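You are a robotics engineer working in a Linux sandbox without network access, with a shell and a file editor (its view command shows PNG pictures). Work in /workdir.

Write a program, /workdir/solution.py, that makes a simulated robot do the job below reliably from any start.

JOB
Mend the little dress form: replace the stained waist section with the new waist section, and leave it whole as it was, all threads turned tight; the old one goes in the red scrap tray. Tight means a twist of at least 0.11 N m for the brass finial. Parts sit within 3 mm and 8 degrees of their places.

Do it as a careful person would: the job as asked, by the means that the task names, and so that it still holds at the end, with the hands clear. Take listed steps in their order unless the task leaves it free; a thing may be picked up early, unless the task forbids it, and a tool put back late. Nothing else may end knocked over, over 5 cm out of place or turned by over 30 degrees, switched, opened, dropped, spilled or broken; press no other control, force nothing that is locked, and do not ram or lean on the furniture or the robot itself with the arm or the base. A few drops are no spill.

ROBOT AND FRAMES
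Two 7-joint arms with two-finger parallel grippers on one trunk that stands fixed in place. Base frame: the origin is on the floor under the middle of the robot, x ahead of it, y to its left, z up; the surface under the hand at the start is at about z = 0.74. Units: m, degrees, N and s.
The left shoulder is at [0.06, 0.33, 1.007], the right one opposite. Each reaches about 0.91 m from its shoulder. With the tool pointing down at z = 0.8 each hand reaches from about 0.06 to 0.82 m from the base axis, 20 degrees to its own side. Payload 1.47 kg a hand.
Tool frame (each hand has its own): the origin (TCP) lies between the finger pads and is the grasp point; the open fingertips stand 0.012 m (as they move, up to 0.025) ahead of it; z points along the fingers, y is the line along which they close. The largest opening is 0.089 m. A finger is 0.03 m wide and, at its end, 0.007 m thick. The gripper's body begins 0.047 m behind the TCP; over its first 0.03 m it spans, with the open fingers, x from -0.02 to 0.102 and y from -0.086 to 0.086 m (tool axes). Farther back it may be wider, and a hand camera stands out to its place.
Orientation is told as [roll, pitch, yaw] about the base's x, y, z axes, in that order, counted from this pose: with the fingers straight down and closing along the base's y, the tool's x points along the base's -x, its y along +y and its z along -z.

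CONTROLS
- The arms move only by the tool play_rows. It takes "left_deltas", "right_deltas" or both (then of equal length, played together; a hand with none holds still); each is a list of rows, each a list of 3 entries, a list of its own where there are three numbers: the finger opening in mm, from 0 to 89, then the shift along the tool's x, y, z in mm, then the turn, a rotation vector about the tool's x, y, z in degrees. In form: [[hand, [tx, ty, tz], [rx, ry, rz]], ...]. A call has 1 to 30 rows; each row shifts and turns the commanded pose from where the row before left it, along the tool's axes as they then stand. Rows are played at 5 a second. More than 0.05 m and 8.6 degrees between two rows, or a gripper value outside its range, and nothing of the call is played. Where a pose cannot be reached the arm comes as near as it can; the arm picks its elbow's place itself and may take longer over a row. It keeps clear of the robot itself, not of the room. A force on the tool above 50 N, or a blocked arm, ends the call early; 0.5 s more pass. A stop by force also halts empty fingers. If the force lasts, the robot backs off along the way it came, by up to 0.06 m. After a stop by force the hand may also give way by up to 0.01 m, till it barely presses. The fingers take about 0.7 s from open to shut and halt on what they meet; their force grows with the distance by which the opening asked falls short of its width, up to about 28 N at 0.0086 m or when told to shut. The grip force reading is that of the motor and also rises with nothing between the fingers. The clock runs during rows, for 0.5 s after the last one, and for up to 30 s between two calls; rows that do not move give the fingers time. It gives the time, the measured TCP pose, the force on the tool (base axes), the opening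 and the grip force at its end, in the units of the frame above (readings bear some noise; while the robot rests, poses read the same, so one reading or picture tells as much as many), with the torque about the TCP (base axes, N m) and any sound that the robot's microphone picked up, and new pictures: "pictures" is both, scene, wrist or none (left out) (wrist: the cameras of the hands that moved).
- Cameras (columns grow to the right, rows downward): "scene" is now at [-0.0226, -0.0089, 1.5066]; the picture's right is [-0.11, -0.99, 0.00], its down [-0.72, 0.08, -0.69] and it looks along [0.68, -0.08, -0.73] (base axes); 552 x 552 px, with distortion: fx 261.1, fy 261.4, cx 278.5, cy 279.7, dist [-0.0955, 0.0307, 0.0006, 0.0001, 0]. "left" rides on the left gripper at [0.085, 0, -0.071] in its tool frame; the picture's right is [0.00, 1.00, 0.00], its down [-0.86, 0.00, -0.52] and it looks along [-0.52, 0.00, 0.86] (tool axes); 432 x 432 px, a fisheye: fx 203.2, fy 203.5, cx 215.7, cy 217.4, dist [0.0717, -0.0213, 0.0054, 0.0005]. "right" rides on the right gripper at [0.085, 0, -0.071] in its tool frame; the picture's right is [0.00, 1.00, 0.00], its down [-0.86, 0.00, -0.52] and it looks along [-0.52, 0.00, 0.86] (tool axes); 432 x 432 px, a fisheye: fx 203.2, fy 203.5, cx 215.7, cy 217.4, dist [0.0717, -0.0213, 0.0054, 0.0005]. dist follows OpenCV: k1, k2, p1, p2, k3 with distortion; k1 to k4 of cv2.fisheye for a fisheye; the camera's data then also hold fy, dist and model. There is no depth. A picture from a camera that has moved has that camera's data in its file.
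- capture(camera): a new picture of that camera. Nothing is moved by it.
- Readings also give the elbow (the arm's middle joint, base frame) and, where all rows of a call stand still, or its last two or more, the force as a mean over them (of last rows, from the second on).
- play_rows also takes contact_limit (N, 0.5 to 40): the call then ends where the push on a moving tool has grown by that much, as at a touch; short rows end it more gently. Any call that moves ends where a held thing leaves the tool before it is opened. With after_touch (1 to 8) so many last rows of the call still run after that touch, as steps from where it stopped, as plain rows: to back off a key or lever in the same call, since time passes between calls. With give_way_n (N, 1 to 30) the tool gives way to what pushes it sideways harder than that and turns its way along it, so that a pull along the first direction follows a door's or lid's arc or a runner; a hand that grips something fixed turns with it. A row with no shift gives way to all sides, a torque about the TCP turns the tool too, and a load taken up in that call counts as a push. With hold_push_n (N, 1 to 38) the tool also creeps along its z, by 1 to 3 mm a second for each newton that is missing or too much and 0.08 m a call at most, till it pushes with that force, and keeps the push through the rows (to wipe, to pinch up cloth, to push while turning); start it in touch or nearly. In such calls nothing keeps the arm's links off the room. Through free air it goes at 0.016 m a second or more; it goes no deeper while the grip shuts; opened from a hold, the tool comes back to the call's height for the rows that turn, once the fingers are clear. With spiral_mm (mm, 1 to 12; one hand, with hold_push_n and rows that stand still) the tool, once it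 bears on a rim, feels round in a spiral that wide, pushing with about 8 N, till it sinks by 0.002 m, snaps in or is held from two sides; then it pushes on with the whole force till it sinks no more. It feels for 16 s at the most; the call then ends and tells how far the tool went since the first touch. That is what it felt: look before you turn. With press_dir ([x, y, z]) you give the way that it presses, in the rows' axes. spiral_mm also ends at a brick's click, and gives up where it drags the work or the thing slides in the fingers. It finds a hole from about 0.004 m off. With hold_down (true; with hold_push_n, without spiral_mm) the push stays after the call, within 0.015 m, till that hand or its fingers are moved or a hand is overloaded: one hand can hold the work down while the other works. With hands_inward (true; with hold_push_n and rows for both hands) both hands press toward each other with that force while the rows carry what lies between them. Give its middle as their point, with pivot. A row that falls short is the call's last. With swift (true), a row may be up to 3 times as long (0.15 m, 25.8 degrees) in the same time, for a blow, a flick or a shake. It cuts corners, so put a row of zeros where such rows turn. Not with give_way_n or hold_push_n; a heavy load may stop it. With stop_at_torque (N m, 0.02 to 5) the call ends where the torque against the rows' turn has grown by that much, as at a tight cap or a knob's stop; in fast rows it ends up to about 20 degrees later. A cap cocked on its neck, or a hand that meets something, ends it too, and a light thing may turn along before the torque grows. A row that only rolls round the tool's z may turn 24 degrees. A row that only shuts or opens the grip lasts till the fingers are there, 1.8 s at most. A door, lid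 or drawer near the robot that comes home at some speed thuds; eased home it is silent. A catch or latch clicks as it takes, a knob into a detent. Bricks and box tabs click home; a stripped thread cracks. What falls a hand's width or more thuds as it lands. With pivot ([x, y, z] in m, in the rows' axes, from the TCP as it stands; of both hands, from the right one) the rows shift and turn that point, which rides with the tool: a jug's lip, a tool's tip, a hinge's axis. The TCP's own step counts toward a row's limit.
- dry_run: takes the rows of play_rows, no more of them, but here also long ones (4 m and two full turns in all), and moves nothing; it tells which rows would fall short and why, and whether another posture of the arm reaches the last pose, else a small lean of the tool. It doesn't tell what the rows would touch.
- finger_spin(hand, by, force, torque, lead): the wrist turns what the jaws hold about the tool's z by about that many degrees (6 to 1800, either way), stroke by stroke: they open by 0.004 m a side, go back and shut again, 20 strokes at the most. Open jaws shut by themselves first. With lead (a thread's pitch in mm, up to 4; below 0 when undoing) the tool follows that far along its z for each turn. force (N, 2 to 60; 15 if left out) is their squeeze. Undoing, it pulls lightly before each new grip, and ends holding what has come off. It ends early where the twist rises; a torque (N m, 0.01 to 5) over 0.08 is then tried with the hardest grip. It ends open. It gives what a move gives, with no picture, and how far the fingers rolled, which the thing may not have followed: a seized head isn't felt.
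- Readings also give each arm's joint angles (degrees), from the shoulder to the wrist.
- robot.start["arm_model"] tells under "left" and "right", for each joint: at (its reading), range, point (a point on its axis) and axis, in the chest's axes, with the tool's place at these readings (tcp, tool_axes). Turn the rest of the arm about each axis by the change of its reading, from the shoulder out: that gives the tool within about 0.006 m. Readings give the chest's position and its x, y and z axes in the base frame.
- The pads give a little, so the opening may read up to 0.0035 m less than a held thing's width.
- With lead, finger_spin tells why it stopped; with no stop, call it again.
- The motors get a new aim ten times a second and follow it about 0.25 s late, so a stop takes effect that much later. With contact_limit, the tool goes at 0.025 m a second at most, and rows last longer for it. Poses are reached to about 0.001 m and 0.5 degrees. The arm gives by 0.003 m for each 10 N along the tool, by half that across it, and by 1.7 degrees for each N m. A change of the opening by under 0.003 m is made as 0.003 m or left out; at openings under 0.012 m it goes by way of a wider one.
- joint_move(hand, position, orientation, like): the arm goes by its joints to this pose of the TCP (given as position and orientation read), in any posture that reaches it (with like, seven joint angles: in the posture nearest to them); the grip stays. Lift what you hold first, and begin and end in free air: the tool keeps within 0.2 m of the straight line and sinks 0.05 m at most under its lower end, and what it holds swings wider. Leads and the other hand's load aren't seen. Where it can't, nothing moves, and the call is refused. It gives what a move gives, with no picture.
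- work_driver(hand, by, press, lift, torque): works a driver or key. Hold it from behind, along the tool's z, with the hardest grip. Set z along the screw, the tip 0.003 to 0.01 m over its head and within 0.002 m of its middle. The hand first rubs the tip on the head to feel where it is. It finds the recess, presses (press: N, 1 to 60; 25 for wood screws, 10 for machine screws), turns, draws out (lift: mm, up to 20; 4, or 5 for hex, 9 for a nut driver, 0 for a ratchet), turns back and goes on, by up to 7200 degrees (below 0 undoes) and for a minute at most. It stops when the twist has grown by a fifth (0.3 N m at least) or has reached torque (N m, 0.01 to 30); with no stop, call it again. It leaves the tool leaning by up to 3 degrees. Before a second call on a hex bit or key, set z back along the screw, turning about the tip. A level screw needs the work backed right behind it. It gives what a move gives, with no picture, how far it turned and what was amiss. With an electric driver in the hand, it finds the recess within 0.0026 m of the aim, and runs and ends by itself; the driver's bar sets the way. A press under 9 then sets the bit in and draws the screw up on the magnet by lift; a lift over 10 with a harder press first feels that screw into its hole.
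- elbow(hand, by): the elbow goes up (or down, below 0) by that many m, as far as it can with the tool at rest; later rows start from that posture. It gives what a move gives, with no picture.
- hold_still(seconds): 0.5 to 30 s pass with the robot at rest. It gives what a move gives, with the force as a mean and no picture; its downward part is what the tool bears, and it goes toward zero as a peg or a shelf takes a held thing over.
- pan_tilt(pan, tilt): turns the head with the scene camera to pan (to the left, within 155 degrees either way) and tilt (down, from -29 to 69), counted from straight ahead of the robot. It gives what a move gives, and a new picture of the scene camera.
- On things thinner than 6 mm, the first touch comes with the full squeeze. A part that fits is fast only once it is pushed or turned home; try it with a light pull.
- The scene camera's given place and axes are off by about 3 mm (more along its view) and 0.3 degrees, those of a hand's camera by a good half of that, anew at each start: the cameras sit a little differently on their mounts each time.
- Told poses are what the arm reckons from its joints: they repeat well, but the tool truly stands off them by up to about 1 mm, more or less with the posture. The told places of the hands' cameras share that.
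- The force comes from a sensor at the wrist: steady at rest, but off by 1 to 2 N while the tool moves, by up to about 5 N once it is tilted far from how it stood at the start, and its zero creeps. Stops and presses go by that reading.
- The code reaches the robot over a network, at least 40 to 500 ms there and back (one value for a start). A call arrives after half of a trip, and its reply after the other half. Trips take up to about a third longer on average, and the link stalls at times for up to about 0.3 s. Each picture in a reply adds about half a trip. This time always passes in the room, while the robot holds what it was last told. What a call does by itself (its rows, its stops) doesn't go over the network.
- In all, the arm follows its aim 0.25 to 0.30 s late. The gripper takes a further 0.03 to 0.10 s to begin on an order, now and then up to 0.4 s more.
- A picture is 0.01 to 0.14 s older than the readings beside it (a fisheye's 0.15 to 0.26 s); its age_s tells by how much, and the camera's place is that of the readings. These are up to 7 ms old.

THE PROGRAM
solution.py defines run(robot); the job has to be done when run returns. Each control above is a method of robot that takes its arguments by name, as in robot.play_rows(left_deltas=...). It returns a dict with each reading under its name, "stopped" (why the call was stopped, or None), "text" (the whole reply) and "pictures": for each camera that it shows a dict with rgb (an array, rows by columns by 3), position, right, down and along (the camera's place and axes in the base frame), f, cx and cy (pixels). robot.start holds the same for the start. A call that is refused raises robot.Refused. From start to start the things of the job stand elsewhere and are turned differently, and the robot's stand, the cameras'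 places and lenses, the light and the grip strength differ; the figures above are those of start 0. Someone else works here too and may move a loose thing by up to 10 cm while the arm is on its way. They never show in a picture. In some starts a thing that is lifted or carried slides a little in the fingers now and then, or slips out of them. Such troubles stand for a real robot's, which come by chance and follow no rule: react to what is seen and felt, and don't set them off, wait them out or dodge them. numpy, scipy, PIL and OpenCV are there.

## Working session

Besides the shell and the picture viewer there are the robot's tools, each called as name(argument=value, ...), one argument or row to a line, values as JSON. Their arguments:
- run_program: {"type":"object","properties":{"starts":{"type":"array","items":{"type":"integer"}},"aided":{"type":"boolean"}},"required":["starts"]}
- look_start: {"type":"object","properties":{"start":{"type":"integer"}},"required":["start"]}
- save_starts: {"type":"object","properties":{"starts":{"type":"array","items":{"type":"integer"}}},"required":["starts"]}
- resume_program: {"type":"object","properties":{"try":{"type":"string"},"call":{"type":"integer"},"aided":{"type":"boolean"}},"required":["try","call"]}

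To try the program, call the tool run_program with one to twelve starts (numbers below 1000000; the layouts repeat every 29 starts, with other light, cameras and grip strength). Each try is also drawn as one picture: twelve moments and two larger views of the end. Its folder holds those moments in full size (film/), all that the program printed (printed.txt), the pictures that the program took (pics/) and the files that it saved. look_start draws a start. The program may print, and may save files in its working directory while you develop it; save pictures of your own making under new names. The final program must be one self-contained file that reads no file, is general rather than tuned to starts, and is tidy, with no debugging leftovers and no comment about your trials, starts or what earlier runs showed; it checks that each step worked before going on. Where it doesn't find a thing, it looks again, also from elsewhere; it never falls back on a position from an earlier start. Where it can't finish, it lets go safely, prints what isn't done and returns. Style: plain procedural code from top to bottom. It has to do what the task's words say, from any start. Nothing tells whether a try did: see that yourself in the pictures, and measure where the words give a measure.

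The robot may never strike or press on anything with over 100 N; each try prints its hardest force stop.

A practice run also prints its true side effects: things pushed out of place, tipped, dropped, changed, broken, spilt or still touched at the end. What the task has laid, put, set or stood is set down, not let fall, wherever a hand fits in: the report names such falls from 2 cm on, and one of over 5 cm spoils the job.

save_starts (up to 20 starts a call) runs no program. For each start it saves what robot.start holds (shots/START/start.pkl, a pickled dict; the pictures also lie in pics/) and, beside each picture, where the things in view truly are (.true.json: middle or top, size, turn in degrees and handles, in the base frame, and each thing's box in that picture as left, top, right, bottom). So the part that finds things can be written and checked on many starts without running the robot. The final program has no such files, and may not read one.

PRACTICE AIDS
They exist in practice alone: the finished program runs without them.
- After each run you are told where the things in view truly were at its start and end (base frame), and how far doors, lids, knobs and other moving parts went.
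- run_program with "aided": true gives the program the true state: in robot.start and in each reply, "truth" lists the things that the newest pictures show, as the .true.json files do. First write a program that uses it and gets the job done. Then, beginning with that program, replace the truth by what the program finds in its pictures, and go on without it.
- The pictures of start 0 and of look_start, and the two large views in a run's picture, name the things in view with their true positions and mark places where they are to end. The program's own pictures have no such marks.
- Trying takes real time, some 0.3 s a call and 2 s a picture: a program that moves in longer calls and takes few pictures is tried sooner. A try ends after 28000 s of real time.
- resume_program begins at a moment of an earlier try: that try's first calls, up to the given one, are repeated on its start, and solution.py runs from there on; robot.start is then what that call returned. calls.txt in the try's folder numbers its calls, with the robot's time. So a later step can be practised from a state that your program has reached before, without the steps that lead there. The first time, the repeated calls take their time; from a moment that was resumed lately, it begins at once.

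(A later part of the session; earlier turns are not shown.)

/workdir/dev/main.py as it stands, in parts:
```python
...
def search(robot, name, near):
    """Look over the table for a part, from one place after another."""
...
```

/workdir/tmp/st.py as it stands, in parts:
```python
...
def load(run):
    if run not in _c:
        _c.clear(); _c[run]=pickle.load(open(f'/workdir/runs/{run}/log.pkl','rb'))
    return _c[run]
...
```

run_program(
  starts=[0,1,2,4,5,11,12,15],
  aided=true,
)

```text
start 0: the program ran to its end; ended at 870 s after 499 calls; force stops 0; side effects: none; picture: runs/020_start0/film.png
truly, at the start (base frame, m): dress form foot middle [0.585, 0.008, 0.86], turned -95.0 degrees; seat section middle [0.588, 0.008, 0.806], turned -95.0 degrees; hip section middle [0.588, 0.008, 0.828], turned -95.0 degrees; new waist section middle [0.553, 0.171, 0.755], turned -96.0 degrees; rib section middle [0.583, 0.008, 0.872], turned -95.0 degrees; bust section middle [0.581, 0.008, 0.894], turned -95.0 degrees; chest section middle [0.582, 0.008, 0.916], turned -95.0 degrees; shoulder section middle [0.586, 0.008, 0.938], turned -95.0 degrees; neck block middle [0.586, 0.008, 0.959], turned -95.0 degrees; brass finial middle [0.585, 0.008, 0.986], turned -95.0 degrees; stained waist section middle [0.586, 0.008, 0.85], turned -95.0 degrees; red scrap tray top [0.483, -0.154, 0.744], turned -91.0 degrees; red scrap tray middle [0.483, -0.154, 0.752], turned -91.0 degrees; green spares tray middle [0.553, 0.171, 0.746], turned -96.0 degrees
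truly, at the end (base frame, m): dress form foot middle [0.585, 0.007, 0.86], turned -96.0 degrees; seat section middle [0.588, 0.007, 0.806], turned -95.0 degrees; hip section middle [0.587, 0.007, 0.828], turned -95.0 degrees; new waist section middle [0.585, 0.007, 0.85], turned -96.0 degrees; rib section middle [0.582, 0.007, 0.872], turned -96.0 degrees; bust section middle [0.58, 0.007, 0.894], turned -96.0 degrees; chest section middle [0.581, 0.007, 0.916], turned -96.0 degrees; shoulder section middle [0.585, 0.007, 0.938], turned -99.0 degrees; neck block middle [0.585, 0.008, 0.959], turned -97.0 degrees; brass finial middle [0.585, 0.007, 0.986], turned -87.0 degrees; stained waist section middle [0.479, -0.151, 0.755], turned -124.0 degrees; red scrap tray top [0.483, -0.154, 0.744], turned -91.0 degrees
455 SPIRAL new waist 66.3 r[0.
536 SPIRAL bust -1.1 r[ 0.5794
611 SPIRAL shoulder 8.6 r[ 0.5
630 SPIRAL shoulder -1.0 r[ 0.
666 SPIRAL neck -0.7 r[0.5837 
The dress form is mended.

start 1: the program ran to its end; ended at 1068 s after 596 calls; force stops 0; side effects: none; picture: runs/020_start1/film.png
truly, at the start (base frame, m): dress form foot middle [0.559, 0.029, 0.86], turned -111.0 degrees; seat section middle [0.562, 0.028, 0.806], turned -111.0 degrees; hip section middle [0.562, 0.028, 0.828], turned -111.0 degrees; new waist section middle [0.575, 0.193, 0.755], turned -89.0 degrees; rib section middle [0.557, 0.03, 0.872], turned -111.0 degrees; bust section middle [0.555, 0.031, 0.894], turned -111.0 degrees; chest section middle [0.556, 0.03, 0.916], turned -111.0 degrees; shoulder section middle [0.56, 0.029, 0.938], turned -111.0 degrees; neck block middle [0.559, 0.029, 0.959], turned -111.0 degrees; brass finial middle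 [0.559, 0.029, 0.986], turned -111.0 degrees; stained waist section middle [0.56, 0.029, 0.85], turned -111.0 degrees; red scrap tray top [0.482, -0.175, 0.744], turned -105.0 degrees; red scrap tray middle [0.482, -0.175, 0.752], turned -105.0 degrees
truly, at the end (base frame, m): dress form foot middle [0.56, 0.029, 0.86], turned -110.0 degrees; seat section middle [0.562, 0.028, 0.806], turned -109.0 degrees; hip section middle [0.562, 0.028, 0.828], turned -109.0 degrees; new waist section middle [0.56, 0.028, 0.85], turned -109.0 degrees; rib section middle [0.557, 0.029, 0.872], turned -109.0 degrees; bust section middle [0.556, 0.03, 0.894], turned -109.0 degrees; chest section middle [0.556, 0.03, 0.916], turned -109.0 degrees; shoulder section middle [0.56, 0.029, 0.938], turned -110.0 degrees; neck block middle [0.56, 0.029, 0.959], turned -111.0 degrees; brass finial middle [0.56, 0.029, 0.986], turned -66.0 degrees; stained waist section middle [0.476, -0.176, 0.755], turned -108.0 degrees; red scrap tray top [0.482, -0.175, 0.744], turned -105.0 degrees
476 SPIRAL new waist 68.4 r[0.
489 SPIRAL new waist -0.3 r[0.
565 SPIRAL bust 33.3 r[0.5516 
641 SPIRAL shoulder 0.4 r[0.55
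677 SPIRAL neck 1.4 r[0.5563 0
688 RECOVER finial [0.3174 0.4
757 SPIRAL finial -2.0 r[0.555
The dress form is mended.

start 2: the program ran to its end; ended at 478 s after 300 calls; force stops 1, the hardest at 61 N; side effects: none; picture: runs/020_start2/film.png
truly, at the start (base frame, m): dress form foot middle [0.471, -0.019, 0.86], turned -79.0 degrees; seat section middle [0.473, -0.019, 0.806], turned -79.0 degrees; hip section middle [0.473, -0.019, 0.828], turned -79.0 degrees; new waist section middle [0.562, 0.165, 0.755], turned -91.0 degrees; rib section middle [0.468, -0.02, 0.872], turned -79.0 degrees; bust section middle [0.466, -0.02, 0.894], turned -79.0 degrees; chest section middle [0.467, -0.02, 0.916], turned -79.0 degrees; shoulder section middle [0.471, -0.019, 0.938], turned -79.0 degrees; neck block middle [0.471, -0.019, 0.959], turned -79.0 degrees; brass finial middle [0.471, -0.019, 0.986], turned -79.0 degrees; stained waist section middle [0.471, -0.019, 0.85], turned -79.0 degrees; red scrap tray top [0.523, -0.198, 0.744], turned -104.0 degrees; red scrap tray middle [0.523, -0.198, 0.752], turned -104.0 degrees; green spares tray middle [0.562, 0.165, 0.746], turned -91.0 degrees
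truly, at the end (base frame, m): dress form foot middle [0.471, -0.019, 0.86], turned -79.0 degrees; seat section middle [0.473, -0.019, 0.806], turned -78.0 degrees; hip section middle [0.473, -0.019, 0.828], turned -78.0 degrees; new waist section middle [0.562, 0.165, 0.755], turned -91.0 degrees; rib section middle [0.32, 0.085, 0.751], turned -91.0 degrees; bust section middle [0.32, -0.014, 0.751], turned -91.0 degrees; chest section middle [0.319, -0.12, 0.751], turned -90.0 degrees; shoulder section middle [0.32, -0.231, 0.751], turned -90.0 degrees; neck block middle [0.321, -0.314, 0.75], turned -90.0 degrees; brass finial middle [0.32, -0.384, 0.757], turned -61.0 degrees; stained waist section middle [0.522, -0.196, 0.755], turned -15.0 degrees; red scrap tray top [0.523, -0.199, 0.744], turned -104.0 degrees; green spares tray middle [0.562, 0.165, 0.746], turned -91.0 degrees; red scrap tray middle [0.523, -0.199, 0.752], turned -104.0 degrees
438 SHORT (([0.27, 0.45, 1.27]
458 SHORT (([0.27, 0.45, 1.27]
468 SHORT (([ 0.36, -0.05,  1.
Not finished: the new waist is not to be found. On the post: nothing.
471 SHORT (([0.27, 0.45, 1.27]
477 SHORT (([ 0.27, -0.45,  1.

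start 4: the program ran to its end; ended at 820 s after 510 calls; force stops 0; side effects: none; picture: runs/020_start4/film.png
truly, at the start (base frame, m): dress form foot middle [0.618, 0.129, 0.86], turned -100.0 degrees; seat section middle [0.62, 0.128, 0.806], turned -100.0 degrees; hip section middle [0.62, 0.128, 0.828], turned -100.0 degrees; new waist section middle [0.567, 0.309, 0.755], turned -89.0 degrees; rib section middle [0.615, 0.129, 0.872], turned -100.0 degrees; bust section middle [0.613, 0.129, 0.894], turned -100.0 degrees; chest section middle [0.614, 0.129, 0.916], turned -100.0 degrees; shoulder section middle [0.618, 0.128, 0.938], turned -100.0 degrees; neck block middle [0.618, 0.129, 0.959], turned -100.0 degrees; brass finial middle [0.618, 0.129, 0.986], turned -100.0 degrees; stained waist section middle [0.618, 0.129, 0.85], turned -100.0 degrees; red scrap tray top [0.56, -0.048, 0.744], turned -79.0 degrees
truly, at the end (base frame, m): dress form foot middle [0.619, 0.126, 0.86], turned -109.0 degrees; seat section middle [0.621, 0.125, 0.806], turned -109.0 degrees; hip section middle [0.621, 0.125, 0.828], turned -108.0 degrees; new waist section middle [0.619, 0.126, 0.85], turned -109.0 degrees; rib section middle [0.616, 0.126, 0.872], turned -108.0 degrees; bust section middle [0.614, 0.127, 0.894], turned -108.0 degrees; chest section middle [0.615, 0.127, 0.916], turned -109.0 degrees; shoulder section middle [0.619, 0.125, 0.938], turned -109.0 degrees; neck block middle [0.619, 0.126, 0.959], turned -109.0 degrees; brass finial middle [0.619, 0.126, 0.986], turned -94.0 degrees; stained waist section middle [0.555, -0.048, 0.755], turned -109.0 degrees; red scrap tray top [0.561, -0.048, 0.744], turned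 -79.0 degrees
431 SPIRAL new waist 51.2 r[0.
574 SPIRAL shoulder -0.4 r[0.6
The dress form is mended.

start 5: the program ran to its end; ended at 775 s after 485 calls; force stops 0; side effects: none; picture: runs/020_start5/film.png
truly, at the start (base frame, m): dress form foot middle [0.519, 0.14, 0.86], turned -101.0 degrees; seat section middle [0.522, 0.14, 0.806], turned -101.0 degrees; hip section middle [0.522, 0.14, 0.828], turned -101.0 degrees; new waist section middle [0.581, 0.3, 0.755], turned -91.0 degrees; rib section middle [0.517, 0.14, 0.872], turned -101.0 degrees; bust section middle [0.515, 0.141, 0.894], turned -101.0 degrees; chest section middle [0.516, 0.141, 0.916], turned -101.0 degrees; shoulder section middle [0.52, 0.14, 0.938], turned -101.0 degrees; neck block middle [0.519, 0.14, 0.959], turned -101.0 degrees; brass finial middle [0.519, 0.14, 0.986], turned -101.0 degrees; stained waist section middle [0.52, 0.14, 0.85], turned -101.0 degrees; red scrap tray top [0.618, -0.043, 0.744], turned -76.0 degrees; green spares tray middle [0.581, 0.3, 0.746], turned -91.0 degrees
truly, at the end (base frame, m): dress form foot middle [0.519, 0.141, 0.86], turned -101.0 degrees; seat section middle [0.522, 0.14, 0.806], turned -102.0 degrees; hip section middle [0.522, 0.141, 0.828], turned -102.0 degrees; new waist section middle [0.52, 0.141, 0.85], turned -102.0 degrees; rib section middle [0.517, 0.141, 0.872], turned -101.0 degrees; bust section middle [0.515, 0.142, 0.894], turned -101.0 degrees; chest section middle [0.516, 0.142, 0.916], turned -102.0 degrees; shoulder section middle [0.52, 0.141, 0.938], turned -101.0 degrees; neck block middle [0.52, 0.141, 0.959], turned -100.0 degrees; brass finial middle [0.519, 0.141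, 0.986], turned -88.0 degrees; stained waist section middle [0.613, -0.04, 0.755], turned -124.0 degrees; red scrap tray top [0.619, -0.042, 0.744], turned -76.0 degrees
416 SPIRAL new waist 50.5 r[0.
458 SPIRAL rib 22.0 r[0.5153 0
582 SPIRAL neck 0.6 r[0.5178 0
The dress form is mended.

start 11: the program ran to its end; ended at 779 s after 464 calls; force stops 0; side effects: none; picture: runs/020_start11/film.png
truly, at the start (base frame, m): dress form foot middle [0.665, -0.023, 0.86], turned -74.0 degrees; seat section middle [0.668, -0.022, 0.806], turned -74.0 degrees; hip section middle [0.667, -0.022, 0.828], turned -74.0 degrees; new waist section middle [0.58, 0.143, 0.755], turned -86.0 degrees; rib section middle [0.663, -0.024, 0.872], turned -74.0 degrees; bust section middle [0.661, -0.024, 0.894], turned -74.0 degrees; chest section middle [0.662, -0.024, 0.916], turned -74.0 degrees; shoulder section middle [0.666, -0.023, 0.938], turned -74.0 degrees; neck block middle [0.665, -0.023, 0.959], turned -74.0 degrees; brass finial middle [0.665, -0.023, 0.986], turned -74.0 degrees; stained waist section middle [0.666, -0.023, 0.85], turned -74.0 degrees; red scrap tray top [0.486, -0.202, 0.744], turned -109.0 degrees; red scrap tray middle [0.486, -0.202, 0.752], turned -109.0 degrees
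truly, at the end (base frame, m): dress form foot middle [0.666, -0.022, 0.86], turned -70.0 degrees; seat section middle [0.668, -0.021, 0.806], turned -72.0 degrees; hip section middle [0.668, -0.021, 0.828], turned -72.0 degrees; new waist section middle [0.666, -0.021, 0.85], turned -70.0 degrees; rib section middle [0.663, -0.022, 0.872], turned -72.0 degrees; bust section middle [0.661, -0.023, 0.894], turned -70.0 degrees; chest section middle [0.662, -0.023, 0.916], turned -67.0 degrees; shoulder section middle [0.666, -0.021, 0.938], turned -67.0 degrees; neck block middle [0.325, -0.312, 0.75], turned -90.0 degrees; brass finial middle [0.325, -0.382, 0.757], turned -17.0 degrees; stained waist section middle [0.487, -0.2, 0.755], turned -44.0 degrees; red scrap tray top [0.487, -0.203, 0.744], turned -109.0 degrees
551 SPIRAL new waist 53.5 l[ 0
632 SPIRAL bust -5.3 l[ 0.6571
672 SPIRAL chest 10.9 l[ 0.658
679 RECOVER chest [0.5149 0.06
714 SPIRAL shoulder 24.6 l[ 0.
722 RECOVER shoulder [0.5116 0
Not finished: the shoulder is not to be found. On the post: new waist, rib, bust, chest.

start 12: the program ran to its end; ended at 991 s after 488 calls; force stops 0; side effects: none; picture: runs/020_start12/film.png
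truly, at the start (base frame, m): dress form foot middle [0.646, 0.121, 0.86], turned -53.0 degrees; seat section middle [0.648, 0.123, 0.806], turned -53.0 degrees; hip section middle [0.648, 0.123, 0.828], turned -53.0 degrees; new waist section middle [0.54, 0.312, 0.755], turned -84.0 degrees; rib section middle [0.644, 0.119, 0.872], turned -53.0 degrees; bust section middle [0.642, 0.118, 0.894], turned -53.0 degrees; chest section middle [0.643, 0.119, 0.916], turned -53.0 degrees; shoulder section middle [0.647, 0.121, 0.938], turned -53.0 degrees; neck block middle [0.646, 0.121, 0.959], turned -53.0 degrees; brass finial middle [0.646, 0.121, 0.986], turned -53.0 degrees; stained waist section middle [0.646, 0.121, 0.85], turned -53.0 degrees; red scrap tray top [0.571, -0.056, 0.744], turned -90.0 degrees
truly, at the end (base frame, m): dress form foot middle [0.646, 0.123, 0.86], turned -53.0 degrees; seat section middle [0.648, 0.124, 0.806], turned -54.0 degrees; hip section middle [0.648, 0.124, 0.828], turned -54.0 degrees; new waist section middle [0.647, 0.123, 0.85], turned -53.0 degrees; rib section middle [0.644, 0.121, 0.872], turned -53.0 degrees; bust section middle [0.643, 0.12, 0.894], turned -53.0 degrees; chest section middle [0.643, 0.121, 0.916], turned -53.0 degrees; shoulder section middle [0.646, 0.123, 0.938], turned -54.0 degrees; neck block middle [0.646, 0.123, 0.959], turned -54.0 degrees; brass finial middle [0.646, 0.123, 0.986], turned -61.0 degrees; stained waist section middle [0.574, -0.055, 0.755], turned -30.0 degrees; red scrap tray top [0.571, -0.057, 0.744], turned -90.0 degrees
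481 SPIRAL new waist 70.1 l[0.
505 SPIRAL new waist 0.7 l[0.6
544 SPIRAL rib 96.2 l[0.6379 0
559 SPIRAL rib 2.1 l[0.6375 0.
603 SPIRAL bust 37.9 l[0.6363 
629 SPIRAL bust -0.2 l[0.6348 
674 SPIRAL chest 1.1 l[0.637  
The dress form is mended.

start 15: the program ran to its end; ended at 1095 s after 674 calls; force stops 0; side effects: none; picture: runs/020_start15/film.png
truly, at the start (base frame, m): dress form foot middle [0.72, 0.172, 0.86], turned -112.0 degrees; seat section middle [0.722, 0.171, 0.806], turned -112.0 degrees; hip section middle [0.722, 0.172, 0.828], turned -112.0 degrees; new waist section middle [0.588, 0.337, 0.755], turned -90.0 degrees; rib section middle [0.717, 0.173, 0.872], turned -112.0 degrees; bust section middle [0.716, 0.174, 0.894], turned -112.0 degrees; chest section middle [0.717, 0.174, 0.916], turned -112.0 degrees; shoulder section middle [0.72, 0.172, 0.938], turned -112.0 degrees; neck block middle [0.72, 0.172, 0.959], turned -112.0 degrees; brass finial middle [0.72, 0.172, 0.986], turned -112.0 degrees; stained waist section middle [0.72, 0.172, 0.85], turned -112.0 degrees; red scrap tray top [0.525, 0.049, 0.744], turned -108.0 degrees; red scrap tray middle [0.525, 0.049, 0.752], turned -108.0 degrees
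truly, at the end (base frame, m): dress form foot middle [0.722, 0.172, 0.86], turned -113.0 degrees; seat section middle [0.724, 0.171, 0.806], turned -115.0 degrees; hip section middle [0.724, 0.171, 0.828], turned -115.0 degrees; new waist section middle [0.722, 0.172, 0.85], turned -112.0 degrees; rib section middle [0.719, 0.173, 0.872], turned -113.0 degrees; bust section middle [0.717, 0.174, 0.894], turned -114.0 degrees; chest section middle [0.718, 0.174, 0.916], turned -114.0 degrees; shoulder section middle [0.722, 0.171, 0.938], turned -114.0 degrees; neck block middle [0.721, 0.172, 0.959], turned -112.0 degrees; brass finial middle [0.722, 0.172, 0.986], turned -151.0 degrees; stained waist section middle [0.522, 0.05, 0.755], turned -108.0 degrees; red scrap tray top [0.526, 0.05, 0.744], turned -108.0 degrees
541 SPIRAL new waist 57.0 r[0.
563 SPIRAL new waist 0.2 r[0.7
742 RECOVER finial [0.5718 0.0
The dress form is mended.
```

```bash
cd /workdir; sed -n '/old waist tray/,$p' runs/020_start2/log.txt | cut -c1-260 | head -32; python3 - <<'E'
import pickle
L=pickle.load(open('/workdir/runs/020_start2/log.pkl','rb'))['log']
for e in L:
    n=e['now']
    if n['t']>415 and not e['pics']: print(n['t'],e['hand'],n['left_position'],n['left_orientation'],n['left_joint angles'],n['right_position'],n['right_joint angles'])
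E
```

```text
387 ---- old waist tray
391 form [ 0.471  -0.0205  0.795 ] -78.2 q0.91 | err [-0.  -1.5] true yaw -79.0 tilt 0
397 top old waist [ 0.4705 -0.0198  0.8392] yaw -79 up 1.00 q0.60 | err [-0.2  0.3  0.2] true yaw -79.0 tilt 0
398 grip old waist l[ 0.4686 -0.01    0.8656] -78/60 F[2.8, 0.5, 0.3] M[0.01, 0.22, -0.38] g46.8
410 held old waist moved [-0.3 -0.2 -0.1] lean 0.8 q0.72 | err [-0.  -0.  -0.4] true yaw -78.0 tilt 1
410 form [ 0.4716 -0.0205  0.795 ] -77.9 q0.70 | err [ 0.6 -1.5] true yaw -79.0 tilt 0
410 bias [-1.1  0.7  0. ]
420 down old waist 0.1 l[ 0.5131 -0.194   0.7707] -15/60 F[2.0, -0.1, -0.1] M[0.0, 0.13, -0.08] g46.8
425 follow old waist [ 0.5225 -0.1963  0.7437] yaw -15 up 1.00 q0.85 | err [ 0.7 -0.  -0.3] true yaw -15.0 tilt 0
438 SHORT (([0.27, 0.45, 1.27]), -130, 0) l[ 0.4542 -0.0452  1.1015] -41/46 F[2.2, 0.3, -0.1] M[-0.02, 0.21, -0.2] g88.4
442 search new waist [('[0.3126 0.1004 0.7392] yaw 63 up 1.00', (0.4)), ('[0.6333 0.2803 0.7402] yaw -165 up 1.00', (0.36)), ('[0.3155 0.0055 0.7395] yaw 130 up 1.00', (0.3)), ('[ 0.3113 -0.0963  0.7397] yaw 139 up 1.00', (0.27)), ('[ 0.3118 -0.1429  0.7403] y
458 SHORT (([0.27, 0.45, 1.27]), -130, 0) l[ 0.4535 -0.0443  1.1025] -41/46 F[2.3, 0.6, -0.1] M[-0.05, 0.21, -0.22] g88.4
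462    TEXT stopped in row 12 (left hand): the force on the tool passed its limit at 61 N (the readings are from after the stop) (hand on the other arm); the commanded pose is now the measured one []
468 SHORT (([ 0.36, -0.05,  1.09]), 170, 20) r[ 0.3635 -0.0599  1.0991] 169/19 F[-3.8, -23.3, 11.1] M[1.07, -0.43, -0.5] g56.8
468 UNFINISHED the new waist is not to be found Traceback (most recent call last):
  File "solution.py", line 1220, in run
    search(robot, 'new waist', BENCH['spares'])
    ~~~~~~^^^^^^^^^^^^^^^^^^^^^^^^^^^^^^^^^^^^^
  File "solution.py", line 708, in search
    raise Unfinished(f'the {name} is not to be found')
<run_path>.Unfinished: the new waist is not to be found

471 SHORT (([0.27, 0.45, 1.27]), -130, 0) l[0.4847 0.0187 1.0821] -36/48 F[6.1, 22.8, -10.7] M[-0.6, -0.57, -2.14] g86.8
477 SHORT (([ 0.27, -0.45,  1.27]), 130, 0) r[ 0.28   -0.4411  1.2805] 131/-1 F[0.1, -0.2, 0.0] M[0.0, 0.02, -0.02] g70.0
477 END
416.6 left [0.5132, -0.1942, 0.812] [-0.2, 60.3, 164.9] [-84.8, -73.1, 129.5, 71.7, 155.1, -20.4, -86.0] [0.2706, -0.4508, 1.2685] [28.9, -37.8, -25.4, 90.9, -17.9, 122.6, -131.9]
420.0 left [0.5131, -0.194, 0.7707] [0.0, 60.2, 165.1] [-84.8, -79.4, 128.9, 69.5, 155.3, -19.1, -81.0] [0.2707, -0.4509, 1.2685] [28.9, -37.8, -25.4, 90.9, -17.9, 122.6, -131.9]
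421.1 left [0.5126, -0.1934, 0.7708] [0.3, 59.7, 165.3] [-85.1, -78.7, 129.6, 69.7, 155.1, -19.1, -81.4] [0.2707, -0.4509, 1.2685] [28.9, -37.8, -25.4, 90.9, -17.9, 122.6, -131.9]
422.6 left [0.5126, -0.1936, 0.7708] [0.3, 59.7, 165.3] [-85.1, -78.7, 129.6, 69.7, 155.1, -19.1, -81.4] [0.2707, -0.4508, 1.2685] [28.9, -37.8, -25.4, 90.9, -17.9, 122.6, -131.9]
424.3 left [0.5128, -0.1935, 0.8316] [0.3, 59.7, 165.3] [-85.6, -68.9, 132.1, 73.1, 150.9, -21.3, -85.5] [0.2707, -0.4508, 1.2685] [28.9, -37.8, -25.4, 90.9, -17.9, 122.6, -131.9]
437.6 left [0.4542, -0.0452, 1.1015] [-0.7, 46.1, 138.0] [-122.4, -3.5, 167.4, 94.4, 176.1, -36.3, -174.3] [0.2708, -0.4506, 1.2685] [28.9, -37.8, -25.4, 90.9, -17.9, 122.6, -131.9]
440.6 right [0.4543, -0.0454, 1.1013] [-0.6, 46.0, 138.0] [-122.4, -3.6, 167.3, 94.2, 176.3, -36.4, -174.4] [0.4201, -0.2004, 1.0901] [46.8, -20.2, -22.0, 115.3, -7.4, 83.6, -143.3]
446.2 right [0.4545, -0.0451, 1.1013] [-0.6, 46.0, 138.1] [-122.4, -3.6, 167.2, 94.2, 176.3, -36.4, -174.4] [0.2705, -0.4493, 1.2712] [28.7, -37.1, -25.0, 90.1, -17.9, 123.2, -131.5]
458.0 left [0.4535, -0.0443, 1.1025] [-0.6, 46.0, 138.1] [-122.3, -3.3, 167.2, 94.4, 176.2, -36.5, -174.3] [0.2703, -0.4494, 1.2712] [28.7, -37.1, -25.0, 90.1, -18.0, 123.3, -131.6]
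461.8 right [0.4756, 0.0003, 1.0856] [-0.3, 47.4, 141.4] [-123.7, 0.7, 162.9, 102.1, 178.2, -31.2, -178.2] [0.3684, -0.0861, 1.1066] [44.6, -7.5, -14.5, 101.7, 13.4, 96.9, -135.3]
467.7 right [0.4842, 0.0184, 1.0819] [0.1, 47.7, 143.9] [-124.6, 1.7, 161.6, 104.0, 178.1, -30.0, -178.2] [0.3635, -0.0599, 1.0991] [45.6, -3.6, -12.2, 98.7, 13.5, 97.6, -135.4]
468.8 left [0.4847, 0.0187, 1.0821] [0.2, 47.9, 144.0] [-124.6, 1.9, 161.6, 104.1, 178.1, -29.8, -178.2] [0.3636, -0.059, 1.0985] [45.6, -3.9, -12.2, 99.1, 13.7, 97.2, -135.4]
469.9 left [0.4847, 0.0187, 1.0821] [0.2, 47.9, 144.0] [-124.6, 1.9, 161.6, 104.1, 178.1, -29.8, -178.2] [0.3636, -0.059, 1.0986] [45.6, -3.9, -12.2, 99.1, 13.7, 97.1, -135.4]
471.0 left [0.4847, 0.0187, 1.0821] [0.2, 47.9, 144.0] [-124.6, 1.9, 161.6, 104.1, 178.1, -29.8, -178.2] [0.3636, -0.059, 1.0986] [45.6, -3.9, -12.2, 99.1, 13.7, 97.1, -135.4]
472.3 right [0.4879, 0.0189, 1.087] [-0.1, 47.7, 144.0] [-124.7, 1.2, 161.5, 102.5, 178.2, -31.0, -178.2] [0.3597, -0.0565, 1.0938] [45.8, -3.6, -11.8, 99.5, 13.6, 97.2, -135.4]
473.3 right [0.4882, 0.0189, 1.0866] [-0.2, 47.5, 144.0] [-124.7, 1.0, 161.5, 102.4, 178.2, -31.1, -178.2] [0.36, -0.0566, 1.0939] [45.9, -3.3, -11.6, 99.2, 13.1, 97.5, -134.7]
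477.4 right [0.4729, -0.0044, 1.0885] [-1.3, 46.9, 140.5] [-123.1, 0.0, 163.4, 100.7, 176.5, -32.5, -176.5] [0.28, -0.4411, 1.2805] [30.4, -34.1, -24.8, 86.8, -18.4, 124.4, -131.8]
```

View /workdir/runs/020_start2/film.png

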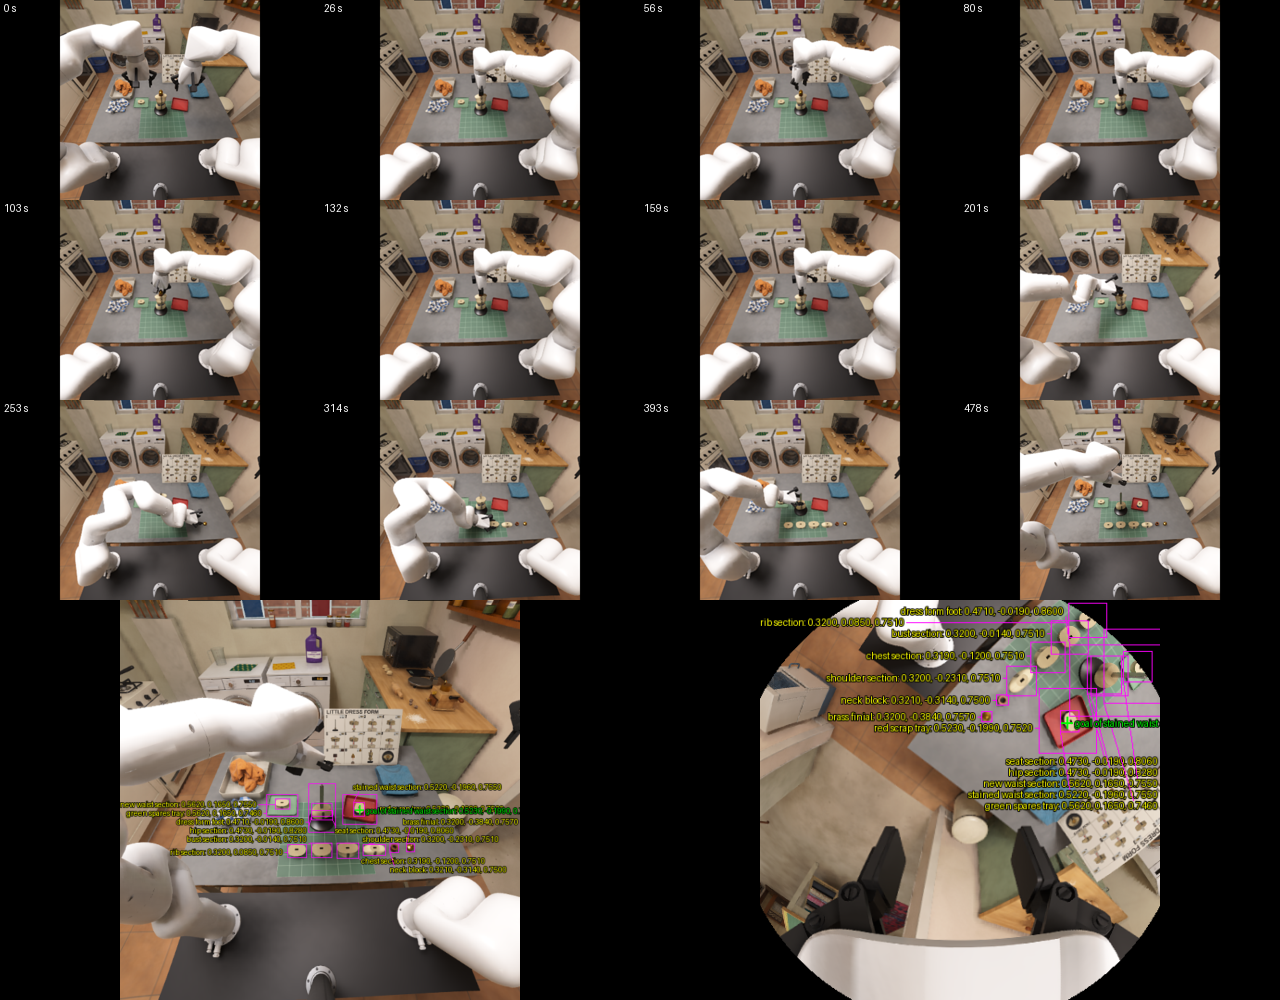

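```bash
cd /workdir && python3 - <<'E'
import pickle,numpy as np
np.set_printoptions(suppress=True,linewidth=200)
st=pickle.load(open('shots/0/start.pkl','rb')); m=st['arm_model']['left']
print([j['range'] for j in (m['joints'] if 'joints' in m else m.values()) if isinstance(j,dict)])
for s in (0,1,2,4,5,11,12,15):
    D=pickle.load(open(f'/workdir/runs/020_start{s}/log.pkl','rb')); L=D['log']
    for h in('left','right'):
        J=np.array([e['now'][h+'_joint angles'] for e in L]); T=np.array([e['now']['t'] for e in L])
        neg=J[:,5]<0; ch=np.nonzero(np.diff(neg.astype(int)))[0]
        print(s,h,'C' if D['bench']['carrier']==h else ' ',J.min(0).round().astype(int),J.max(0).round().astype(int),'flips',T[ch].round().astype(int))
E
grep -n -B7 -A9 RECOVER runs/020_start1/log.txt | cut -c1-230; grep -n -B6 -A6 RECOVER runs/020_start15/log.txt | cut -c1-230
```

```text
[]
0 left   [  44  -96 -107   57  -85   39 -138] [176  44  -3 126  38 174 148] flips []
0 right C [  36  -46 -133   60  -26   21 -176] [175  75 -11 167 142 129 -95] flips []
1 left   [  15 -116 -103   72  -85   41 -143] [142  34  21 153  38 172 148] flips []
1 right C [ -84  -90 -167   56  -66  -35 -175] [168  78 159 168 135 151  -2] flips [575 588 708 728]
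2 left C [-125  -79  -24   70  -16  -36 -178] [ 60  55 167 162 178 122 -81] flips [412]
2 right   [  29  -38  -27   87  -18   69 -143] [ 62   9  -2 116  14 124 118] flips []
4 left   [  35  -97  -99   65  -92   44 -143] [159  39  -8 124  40 169 154] flips []
4 right C [  31  -46  -69   51  -27   20 -166] [ 87  75  -1 158 131 130 -98] flips []
5 left   [   9  -79 -144   77  -73   41 -154] [149  41  14 125  42 167 155] flips []
5 right C [  17  -41  -43   51  -22    9 -165] [  68   75   24  154  130  126 -100] flips []
11 left C [  20  -67 -172   81  -65    9 -176] [162  65   7 161 175 131  78] flips []
11 right   [  32  -39  -62   59  -19   56 -142] [ 68  49 -15 115  38 124  48] flips []
12 left C [   6  -84 -155   54 -130  -67 -148] [175  71  21 161 140 127 122] flips [277 291 297 305 315 328 334 344 372 380 392 404 445 650 664 675 681 694 704 710]
12 right   [  17  -35  -21   80  -14  106 -143] [  35   -6    2   91    0  121 -138] flips []
15 left   [  32  -62 -172   55  -58   55 -168] [173  61 -23 101  58 147  82] flips []
15 right C [ -84  -38  -26   38  -64    1 -164] [ 64  93 158 150 126 151  29] flips []
169-672 slide neck 18.2 r[0.5566 0.0221 0.9919] 71/60 F[0.4, -0.5, 0.1] M[-0.01, 0.03, 0.06] g28.7
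170-677 SPIRAL neck 1.4 r[0.5563 0.0215 0.9751] 71/61 F[0.4, 0.2, 0.6] M[0.02, 0.0, 0.04] g28.7
171-683 form [0.5599 0.0305 0.795 ] -109.1 q0.70 | err [0.9 1.5] true yaw -110.0 tilt 0
172-683 on post neck [(0.949, [-0.0005, -0.0, 0.0002], (0.78)), (0.967, [0.0003, 0.0004, 0.0002], (0.37)), (0.981, [-0.0001, -0.0009, -0.0002], (0.11))]
173-683 ---- finial post
174-687 take finial right (([0.3182, 0.4446, 0.7666]), (90.0), 60) None
175-688 follow finial None q0.00 
176:688 RECOVER finial [0.3174 0.4438 0.8256]
177-701 search finial [('[0.3741 0.4451 0.7391] yaw -89 up 1.00', (0.69))]
178-705 inspect finial [0.3738 0.4462 0.739 ] yaw -90 up 1.00 q0.93 | err [-3.2  0.2 -1. ] true yaw -61.0 tilt 0
179-717 take finial right (([0.3688, 0.4375, 0.7656]), (60.0), 60) None
180-718 follow finial [0.3774 0.4479 0.7407] yaw -91 up 1.00 q0.86 | err [0.4 1.9 0.7] true yaw -61.0 tilt 0
181-720 take finial right (([0.3724, 0.4393, 0.7665]), (60.0), 60) None
182-721 follow finial [0.3773 0.4476 0.7414] yaw -90 up 1.00 q0.89 | err [0.3 1.6 1.4] true yaw -61.0 tilt 0
183-725 follow finial [0.3771 0.4472 0.7417] yaw -90 up 1.00 q0.72 | err [0.1 1.2 1.7] true yaw -61.0 tilt 0
184-727 grip finial r[0.3724 0.439  0.7666] 60/60 F[0.3, 0.1, -0.1] M[0.02, 0.0, 0.02] g27.6
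185-733 form [0.5597 0.0297 0.795 ] -110.2 q0.74 | err [0.7 0.7] true yaw -110.0 tilt 0
181-733 held finial moved [ 0.6  1.2 -2.4] lean 7.1 q0.86 | err [ 0.5 -1.1 -2.8] true yaw -42.0 tilt 1
182-735 above finial | err [-0.7 -3.7] true yaw -111.0 tilt 0 old r[0.7162 0.1584 1.0153] 68/60 F[-2.0, -0.6, -1.4] M[0.12, -0.17, -0.21] g27.3
183-737 slide finial 2.8 r[0.716  0.159  1.0081] 68/60 F[-1.7, -0.7, 0.0] M[0.11, -0.14, -0.17] g27.3
184-738    TEXT None ['heard: thud']
185-742 form [0.7196 0.1702 0.795 ] -110.6 q0.69 | err [-0.4 -2.8] true yaw -111.0 tilt 0
186-742 on post finial [(0.975, [-0.0003, -0.0004, -0.0001], (0.06)), (0.981, [0.0002, 0.0002, 0.0001], (0.03))]
187:742 RECOVER finial [0.5718 0.077  1.0159]
188-747 form [0.7192 0.1701 0.795 ] -111.6 q0.75 | err [-0.8 -2.9] true yaw -111.0 tilt 0
189-747 on post finial [(0.975, [-0.0001, -0.0003, -0.0001], (0.06)), (0.981, [0.0, 0.0001, 0.0], (0.03))]
190-755 search finial [('[ 0.4267 -0.2871  0.753 ] yaw -48 up -0.00', (0.73))]
191-762 inspect finial [ 0.4212 -0.2922  0.7506] yaw -48 up -0.00 q0.77 | err [-3.5 -3.9 -3.4] true yaw 43.0 tilt 90
192-766 take finial right (([ 0.4385, -0.3116,  0.7701]), (-48.1412606479029), -30) 60
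193-767 follow finial [ 0.4239 -0.2888  0.7545] yaw -48 up -0.00 q0.88 | err [-0.6 -0.4  0.5] true yaw 43.0 tilt 90
```

```bash
cd /workdir && sed -n '/---- bust post/,$p' runs/020_start11/log.txt | cut -c1-200 | head -48
```

```text
591 ---- bust post
594 take bust left (([ 0.3236, -0.0053,  0.7667]), (-90.33079745280443), 60) None
595 follow bust [ 0.3282 -0.0156  0.7359] yaw -90 up 1.00 q0.95 | err [-0.2 -2.5 -4.1] true yaw -90.0 tilt 0
599 follow bust [ 0.3281 -0.0154  0.7353] yaw -91 up 1.00 q0.95 | err [-0.3 -2.3 -4.7] true yaw -90.0 tilt 0
600 grip bust l[ 0.3238 -0.0059  0.7675] -90/60 F[1.4, -0.9, -1.6] M[-0.35, 0.08, -0.2] g58.5
605 form [ 0.6619 -0.023   0.795 ] -68.9 q0.70 | err [-4.1 -1. ] true yaw -72.0 tilt 0
605 held bust moved [ 0.5  0.  -4.9] lean 0.7 q0.83 | err [-0.1 -2.4 -5.5] true yaw -70.0 tilt 0
607 held bust moved [-0.2  0.2 -0.1] lean 1.1 q0.85 | err [ 0.4 -3.  -5.3] true yaw -69.0 tilt 1
608 above bust | err [-1.4 -2.1] true yaw -72.0 tilt 0 l[ 0.6564 -0.0168  1.0178] -69/60 F[1.6, 0.4, -2.1] M[-0.22, 0.05, -0.22] g58.5
614 slide bust 7.1 l[ 0.6576 -0.0182  0.9224] -69/60 F[2.0, 0.4, -2.9] M[-0.31, 0.04, -0.25] g58.5
632 SPIRAL bust -5.3 l[ 0.6571 -0.0179  0.91  ] -71/60 F[6.2, 2.5, 1.7] M[-0.3, 0.07, -0.26] g58.0
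640 form [ 0.6633 -0.0248  0.795 ] -71.3 q0.58 | err [-2.7 -2.8] true yaw -71.0 tilt 0
640 stack bust q without 0.57 with 0.62
640 ---- chest post
643 take chest left (([ 0.3238, -0.1095,  0.7667]), (-89.63400637783792), 60) None
643 follow chest [ 0.3275 -0.1194  0.7365] yaw -90 up 1.00 q0.94 | err [-1.2 -2.5 -3.5] true yaw -89.0 tilt 0
647 follow chest [ 0.3273 -0.1194  0.7358] yaw -90 up 1.00 q0.86 | err [-1.5 -2.4 -4.2] true yaw -89.0 tilt 0
649 grip chest l[ 0.3239 -0.1097  0.7669] -89/60 F[1.3, -0.1, -2.5] M[-0.3, 0.09, -0.18] g54.8
653 form [ 0.6614 -0.0229  0.795 ] -68.6 q0.67 | err [-4.6 -0.9] true yaw -71.0 tilt 0
653 held chest moved [-0.4 -0.2 -5. ] lean 0.6 q0.81 | err [-0.4 -2.9 -5.1] true yaw -71.0 tilt 0
656 held chest moved [ 0.3 -0.   0.2] lean 0.4 q0.82 | err [-0.2 -3.3 -5.2] true yaw -69.0 tilt 0
657 above chest | err [-1.9 -1.9] true yaw -71.0 tilt 0 l[ 0.6577 -0.016   1.0162] -68/60 F[1.9, 0.7, -2.5] M[-0.28, 0.04, -0.27] g54.8
659 slide chest 55.2 l[ 0.6585 -0.0158  0.9917] -69/61 F[1.9, 0.6, -2.3] M[-0.29, 0.0, -0.22] g54.8
672 SPIRAL chest 10.9 l[ 0.6583 -0.0159  0.9474] -68/61 F[4.2, -1.2, -1.2] M[-0.37, -0.01, -0.29] g54.8
673 slide chest -4.4 l[ 0.6586 -0.016   0.9321] -69/61 F[4.5, -2.0, -0.9] M[-0.38, -0.06, -0.28] g54.8
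679 form [ 0.664  -0.0244  0.795 ] -70.8 q0.63 | err [-2.  -2.4] true yaw -71.0 tilt 0
679 stack chest q without 0.63 with 0.62
679 on post chest [(0.967, [-0.0009, -0.0003, -0.0002], (0.08)), (0.981, [-0.0005, -0.0002, -0.0], (0.08))]
679 RECOVER chest [0.5149 0.0696 1.0155]
683 form [ 0.664  -0.0243  0.795 ] -70.2 q0.61 | err [-2.  -2.3] true yaw -71.0 tilt 0
683 stack chest q without 0.61 with 0.62
683 ---- shoulder post
686 take shoulder left (([ 0.3229, -0.2215,  0.7668]), (-90.08372599243395), 60) None
687 follow shoulder [ 0.3219 -0.2313  0.7375] yaw -90 up 1.00 q0.92 | err [-1.4 -2.4 -2.5] true yaw -90.0 tilt 0
691 follow shoulder [ 0.3219 -0.2311  0.7368] yaw -90 up 1.00 q0.79 | err [-1.5 -2.1 -3.2] true yaw -90.0 tilt 0
692 grip shoulder l[ 0.3234 -0.2222  0.7676] -90/60 F[0.9, 0.1, -2.4] M[-0.33, 0.08, -0.16] g44.7
699 form [ 0.6615 -0.0228  0.795 ] -66.4 q0.64 | err [-4.5 -0.8] true yaw -71.0 tilt 0
699 held shoulder moved [ 1.  -0.2 -4. ] lean 0.2 q0.73 | err [ 0.3 -2.5 -4. ] true yaw -70.0 tilt 1
702 held shoulder moved [0.  0.3 0. ] lean 0.3 q0.76 | err [-0.3 -2.9 -3.7] true yaw -66.0 tilt 0
704 above shoulder | err [-1.8 -1.9] true yaw -71.0 tilt 0 old l[ 0.661  -0.0157  1.016 ] -66/60 F[2.0, 0.7, -2.8] M[-0.32, 0.03, -0.28] g44.7
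707 slide shoulder 34.2 l[ 0.6621 -0.015   0.9925] -66/60 F[2.3, 0.7, -1.5] M[-0.3, 0.02, -0.31] g44.7
714 SPIRAL shoulder 24.6 l[ 0.6623 -0.0149  0.9829] -67/60 F[2.0, -0.2, -1.8] M[-0.32, 0.0, -0.31] g44.7
716 slide shoulder -3.9 l[ 0.6623 -0.0154  0.9544] -67/60 F[1.8, 0.6, -2.7] M[-0.31, 0.02, -0.27] g44.7
722 form [ 0.6643 -0.0241  0.795 ] -68.7 q0.65 | err [-1.7 -2.1] true yaw -70.0 tilt 0
722 stack shoulder q without 0.65 with 0.65
722 on post shoulder [(0.967, [-0.0007, 0.0007, -0.0002], (0.1)), (0.981, [-0.0002, -0.0003, -0.0], (0.11))]
722 RECOVER shoulder [0.5116 0.0685 1.0158]
727 form [ 0.6643 -0.0244  0.795 ] -68.8 q0.67 | err [-1.7 -2.4] true yaw -70.0 tilt 0
```

```bash
cd /workdir && cat > tmp/ins.py <<'E'
import re,sys,glob,numpy as np
np.set_printoptions(precision=1,suppress=True,linewidth=200)
vec=lambda s:np.array([float(x) for x in s.split()])
for f in sorted(glob.glob(f'/workdir/runs/{sys.argv[1]}_start*/log.txt')):
    L=open(f).read().split('\n'); out=[]
    print(f.split('/')[-2],'bias',' '.join(re.search(r'\[(.*)\]',l).group(0).replace('  0. ]',']') for l in L if re.match(r'\d+ bias',l)))
    for i,l in enumerate(L):
        if re.match(r'\d+ above',l):
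            h=[x for x in L[:i] if re.match(r'\d+ held',x)][-1]
            ep=vec(re.search(r'err \[(.*?)\]',l).group(1)); eh=vec(re.search(r'err \[(.*?)\]',h).group(1))
            yaw=float(re.search(r'true yaw (\S+)',l).group(1)); yh=float(re.search(r'true yaw (\S+)',h).group(1))
            c,s=np.cos(np.radians(yaw)),np.sin(np.radians(yaw)); e=ep-eh[:2]
            seq=[]
            for x in L[i+1:]:
                m=re.match(r'\d+ (slide|SPIRAL) \D+?(-?[\d.]+) ',x)
                if m: seq.append(m.group(1)[:2]+m.group(2))
                elif 'TEXT' not in x: break
            print('  %-10s'%re.match(r'\d+ above (.*?) \|',l).group(1),'e',np.array([c*e[0]+s*e[1],-s*e[0]+c*e[1]]),'z',eh[2],'dyaw',yh-yaw,' '.join(seq))
E
python3 tmp/ins.py 020
```

```text
020_start0 bias [2.3 0.5 0. ] [2.6 1.4 0. ] [2.7 1.4 0. ] [2.5 1.4 0. ] [2.7 1.6 0. ] [2.2 1.1 0. ]
  new waist  e [-1.9  0.4] z -0.7 dyaw -2.0 sl125.9 SP66.3 sl-0.7
  rib        e [-0.4  0.4] z -3.0 dyaw -1.0 sl-2.7
  bust       e [-0.3  0.2] z -2.7 dyaw -2.0 sl78.6 SP-1.1
  chest      e [0.2 0. ] z -2.9 dyaw -2.0 sl-2.5
  shoulder   e [-0.4  0.9] z -1.5 dyaw -3.0 sl36.5 SP8.6 sl5.3 SP-1.0
  neck       e [-1.1  0.5] z -0.7 dyaw -2.0 sl16.0 SP-0.7
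  finial     e [-0.5  0.2] z -2.1 dyaw 26.0 sl-2.6
020_start1 bias [-0.  -0.3] [-0.4 -0.4] [-0.5 -0.5] [-0.2 -0.5] [-0.5 -0.5] [ 0.2 -0.3]
  new waist  e [ 0.  -0.9] z -0.1 dyaw 0.0 sl125.6 SP68.4 sl32.2 SP-0.3
  rib        e [ 0.1 -0.9] z -0.9 dyaw 1.0 sl-0.9
  bust       e [ 0.7 -2. ] z -1.1 dyaw 0.0 sl83.7 SP33.3 sl2.9
  chest      e [ 0.3 -0.1] z 0.0 dyaw 0.0 sl-0.5
  shoulder   e [ 0.6 -0.1] z 1.5 dyaw 0.0 sl38.1 SP0.4
  neck       e [-0.5  0.4] z 2.1 dyaw 0.0 sl18.2 SP1.4
  finial     e [ 1.  -0.4] z -1.1 dyaw 59.0 sl3.5 SP-2.0
020_start11 bias [ 2.1 -0.1] [ 2.9 -1.1] [ 3.  -1.6] [ 3.5 -2.6] [ 2.5 -0.9] [1.6 0.1 0. ]
  new waist  e [ 0.5 -0.2] z -4.4 dyaw 4.0 sl121.1 SP53.5 sl-2.9
  rib        e [ 0.1 -1. ] z -5.3 dyaw 3.0 sl-4.3
  bust       e [-1.4 -1.4] z -5.3 dyaw 3.0 sl7.1 SP-5.3
  chest      e [-1.9 -1.2] z -5.2 dyaw 2.0 sl55.2 SP10.9 sl-4.4
  shoulder   e [-1.4 -1.1] z -3.7 dyaw 5.0 sl34.2 SP24.6 sl-3.9
020_start12 bias [-2.3  0.4] [-1.9  0.4] [-1.8  0.5] [-1.4  0.1] [-2.5  0.4] [-2.9  0.6]
  new waist  e [1.  0.7] z 0.9 dyaw 1.0 sl126.3 SP70.1 sl30.0 SP0.7
  rib        e [-0.3  0.1] z -1.3 dyaw -4.0 sl103.1 SP96.2 sl82.4 SP2.1
  bust       e [ 0.4 -0.7] z 0.1 dyaw -5.0 sl82.0 SP37.9 sl37.6 SP-0.2
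  chest      e [ 0.9 -0.3] z 0.6 dyaw -1.0 sl59.6 SP1.1
  shoulder   e [ 0.1 -1. ] z 0.6 dyaw 0.0 sl0.8
  neck       e [-0.4  0.1] z 1.2 dyaw -1.0 sl0.6
  finial     e [-0.9 -0.1] z -2.1 dyaw 11.0 sl-2.2
020_start15 bias [-0.2 -0.7] [ 0.1 -0.6] [ 0.4 -0.8] [ 0.2 -0.7] [ 0.2 -1. ] [-0.3  0.6]
  new waist  e [-0.8 -0.5] z 0.1 dyaw 1.0 sl124.7 SP57.0 sl46.3 SP0.2
  rib        e [0.3 0. ] z -0.6 dyaw 0.0 sl-0.8
  bust       e [ 0.5 -0.4] z -0.4 dyaw 0.0 sl-0.1
  chest      e [ 1.  -0.6] z -0.4 dyaw 0.0 sl-0.0
  shoulder   e [ 1.7 -1. ] z -0.1 dyaw -1.0 sl0.2
  neck       e [ 0.1 -0.5] z 1.4 dyaw 2.0 sl1.3
  finial     e [ 2.9 -0.2] z -2.8 dyaw 69.0 sl2.8
  finial     e [ 1.2 -0.6] z -2.1 dyaw -22.0 sl-2.0
020_start2 bias [-0.3 -0.5] [ 0.  -0.5] [ 0.4 -0.3] [-0.2 -0.8] [-0.3 -0.3] [-1.1  0.7]
020_start4 bias [ 0.4 -0.8] [0.8 0.1 0. ] [0.9 0.] [ 0.7 -0.5] [ 0.5 -0.7] [ 0.3 -0.2]
  new waist  e [-0.7 -0.4] z -1.0 dyaw -1.0 sl126.1 SP51.2 sl-0.5
  rib        e [ 0.7 -0.4] z -1.3 dyaw 0.0 sl-1.6
  bust       e [ 1. -1.] z -1.1 dyaw 0.0 sl-1.5
  chest      e [ 0.4 -0.3] z -0.7 dyaw -1.0 sl-1.4
  shoulder   e [ 1.4 -1. ] z -0.2 dyaw -2.0 sl37.4 SP-0.4
  neck       e [0.2 0.3] z 1.4 dyaw 2.0 sl0.9
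  finial     e [ 0.7 -0.1] z -1.7 dyaw 33.0 sl-1.5
020_start5 bias [0.8 0.] [1.1 0.1 0. ] [ 1.1 -0.4] [1.3 0.2 0. ] [ 0.8 -0.7] [ 0.7 -0.3]
  new waist  e [-0.7  0.7] z -1.2 dyaw 0.0 sl125.4 SP50.5 sl-0.6
  rib        e [-1.1 -0. ] z -1.5 dyaw 1.0 sl102.2 SP22.0 sl-1.8
  bust       e [-0.2  0.4] z -1.6 dyaw 1.0 sl-1.2
  chest      e [-0.3 -0.6] z -0.4 dyaw -1.0 sl-1.1
  shoulder   e [-0.3 -0.2] z -0.2 dyaw 0.0 sl-0.1
  neck       e [-1.2  0.2] z 1.1 dyaw 2.0 sl16.5 SP0.6
  finial     e [-0.5 -0.4] z -0.6 dyaw 30.0 sl-1.1
```

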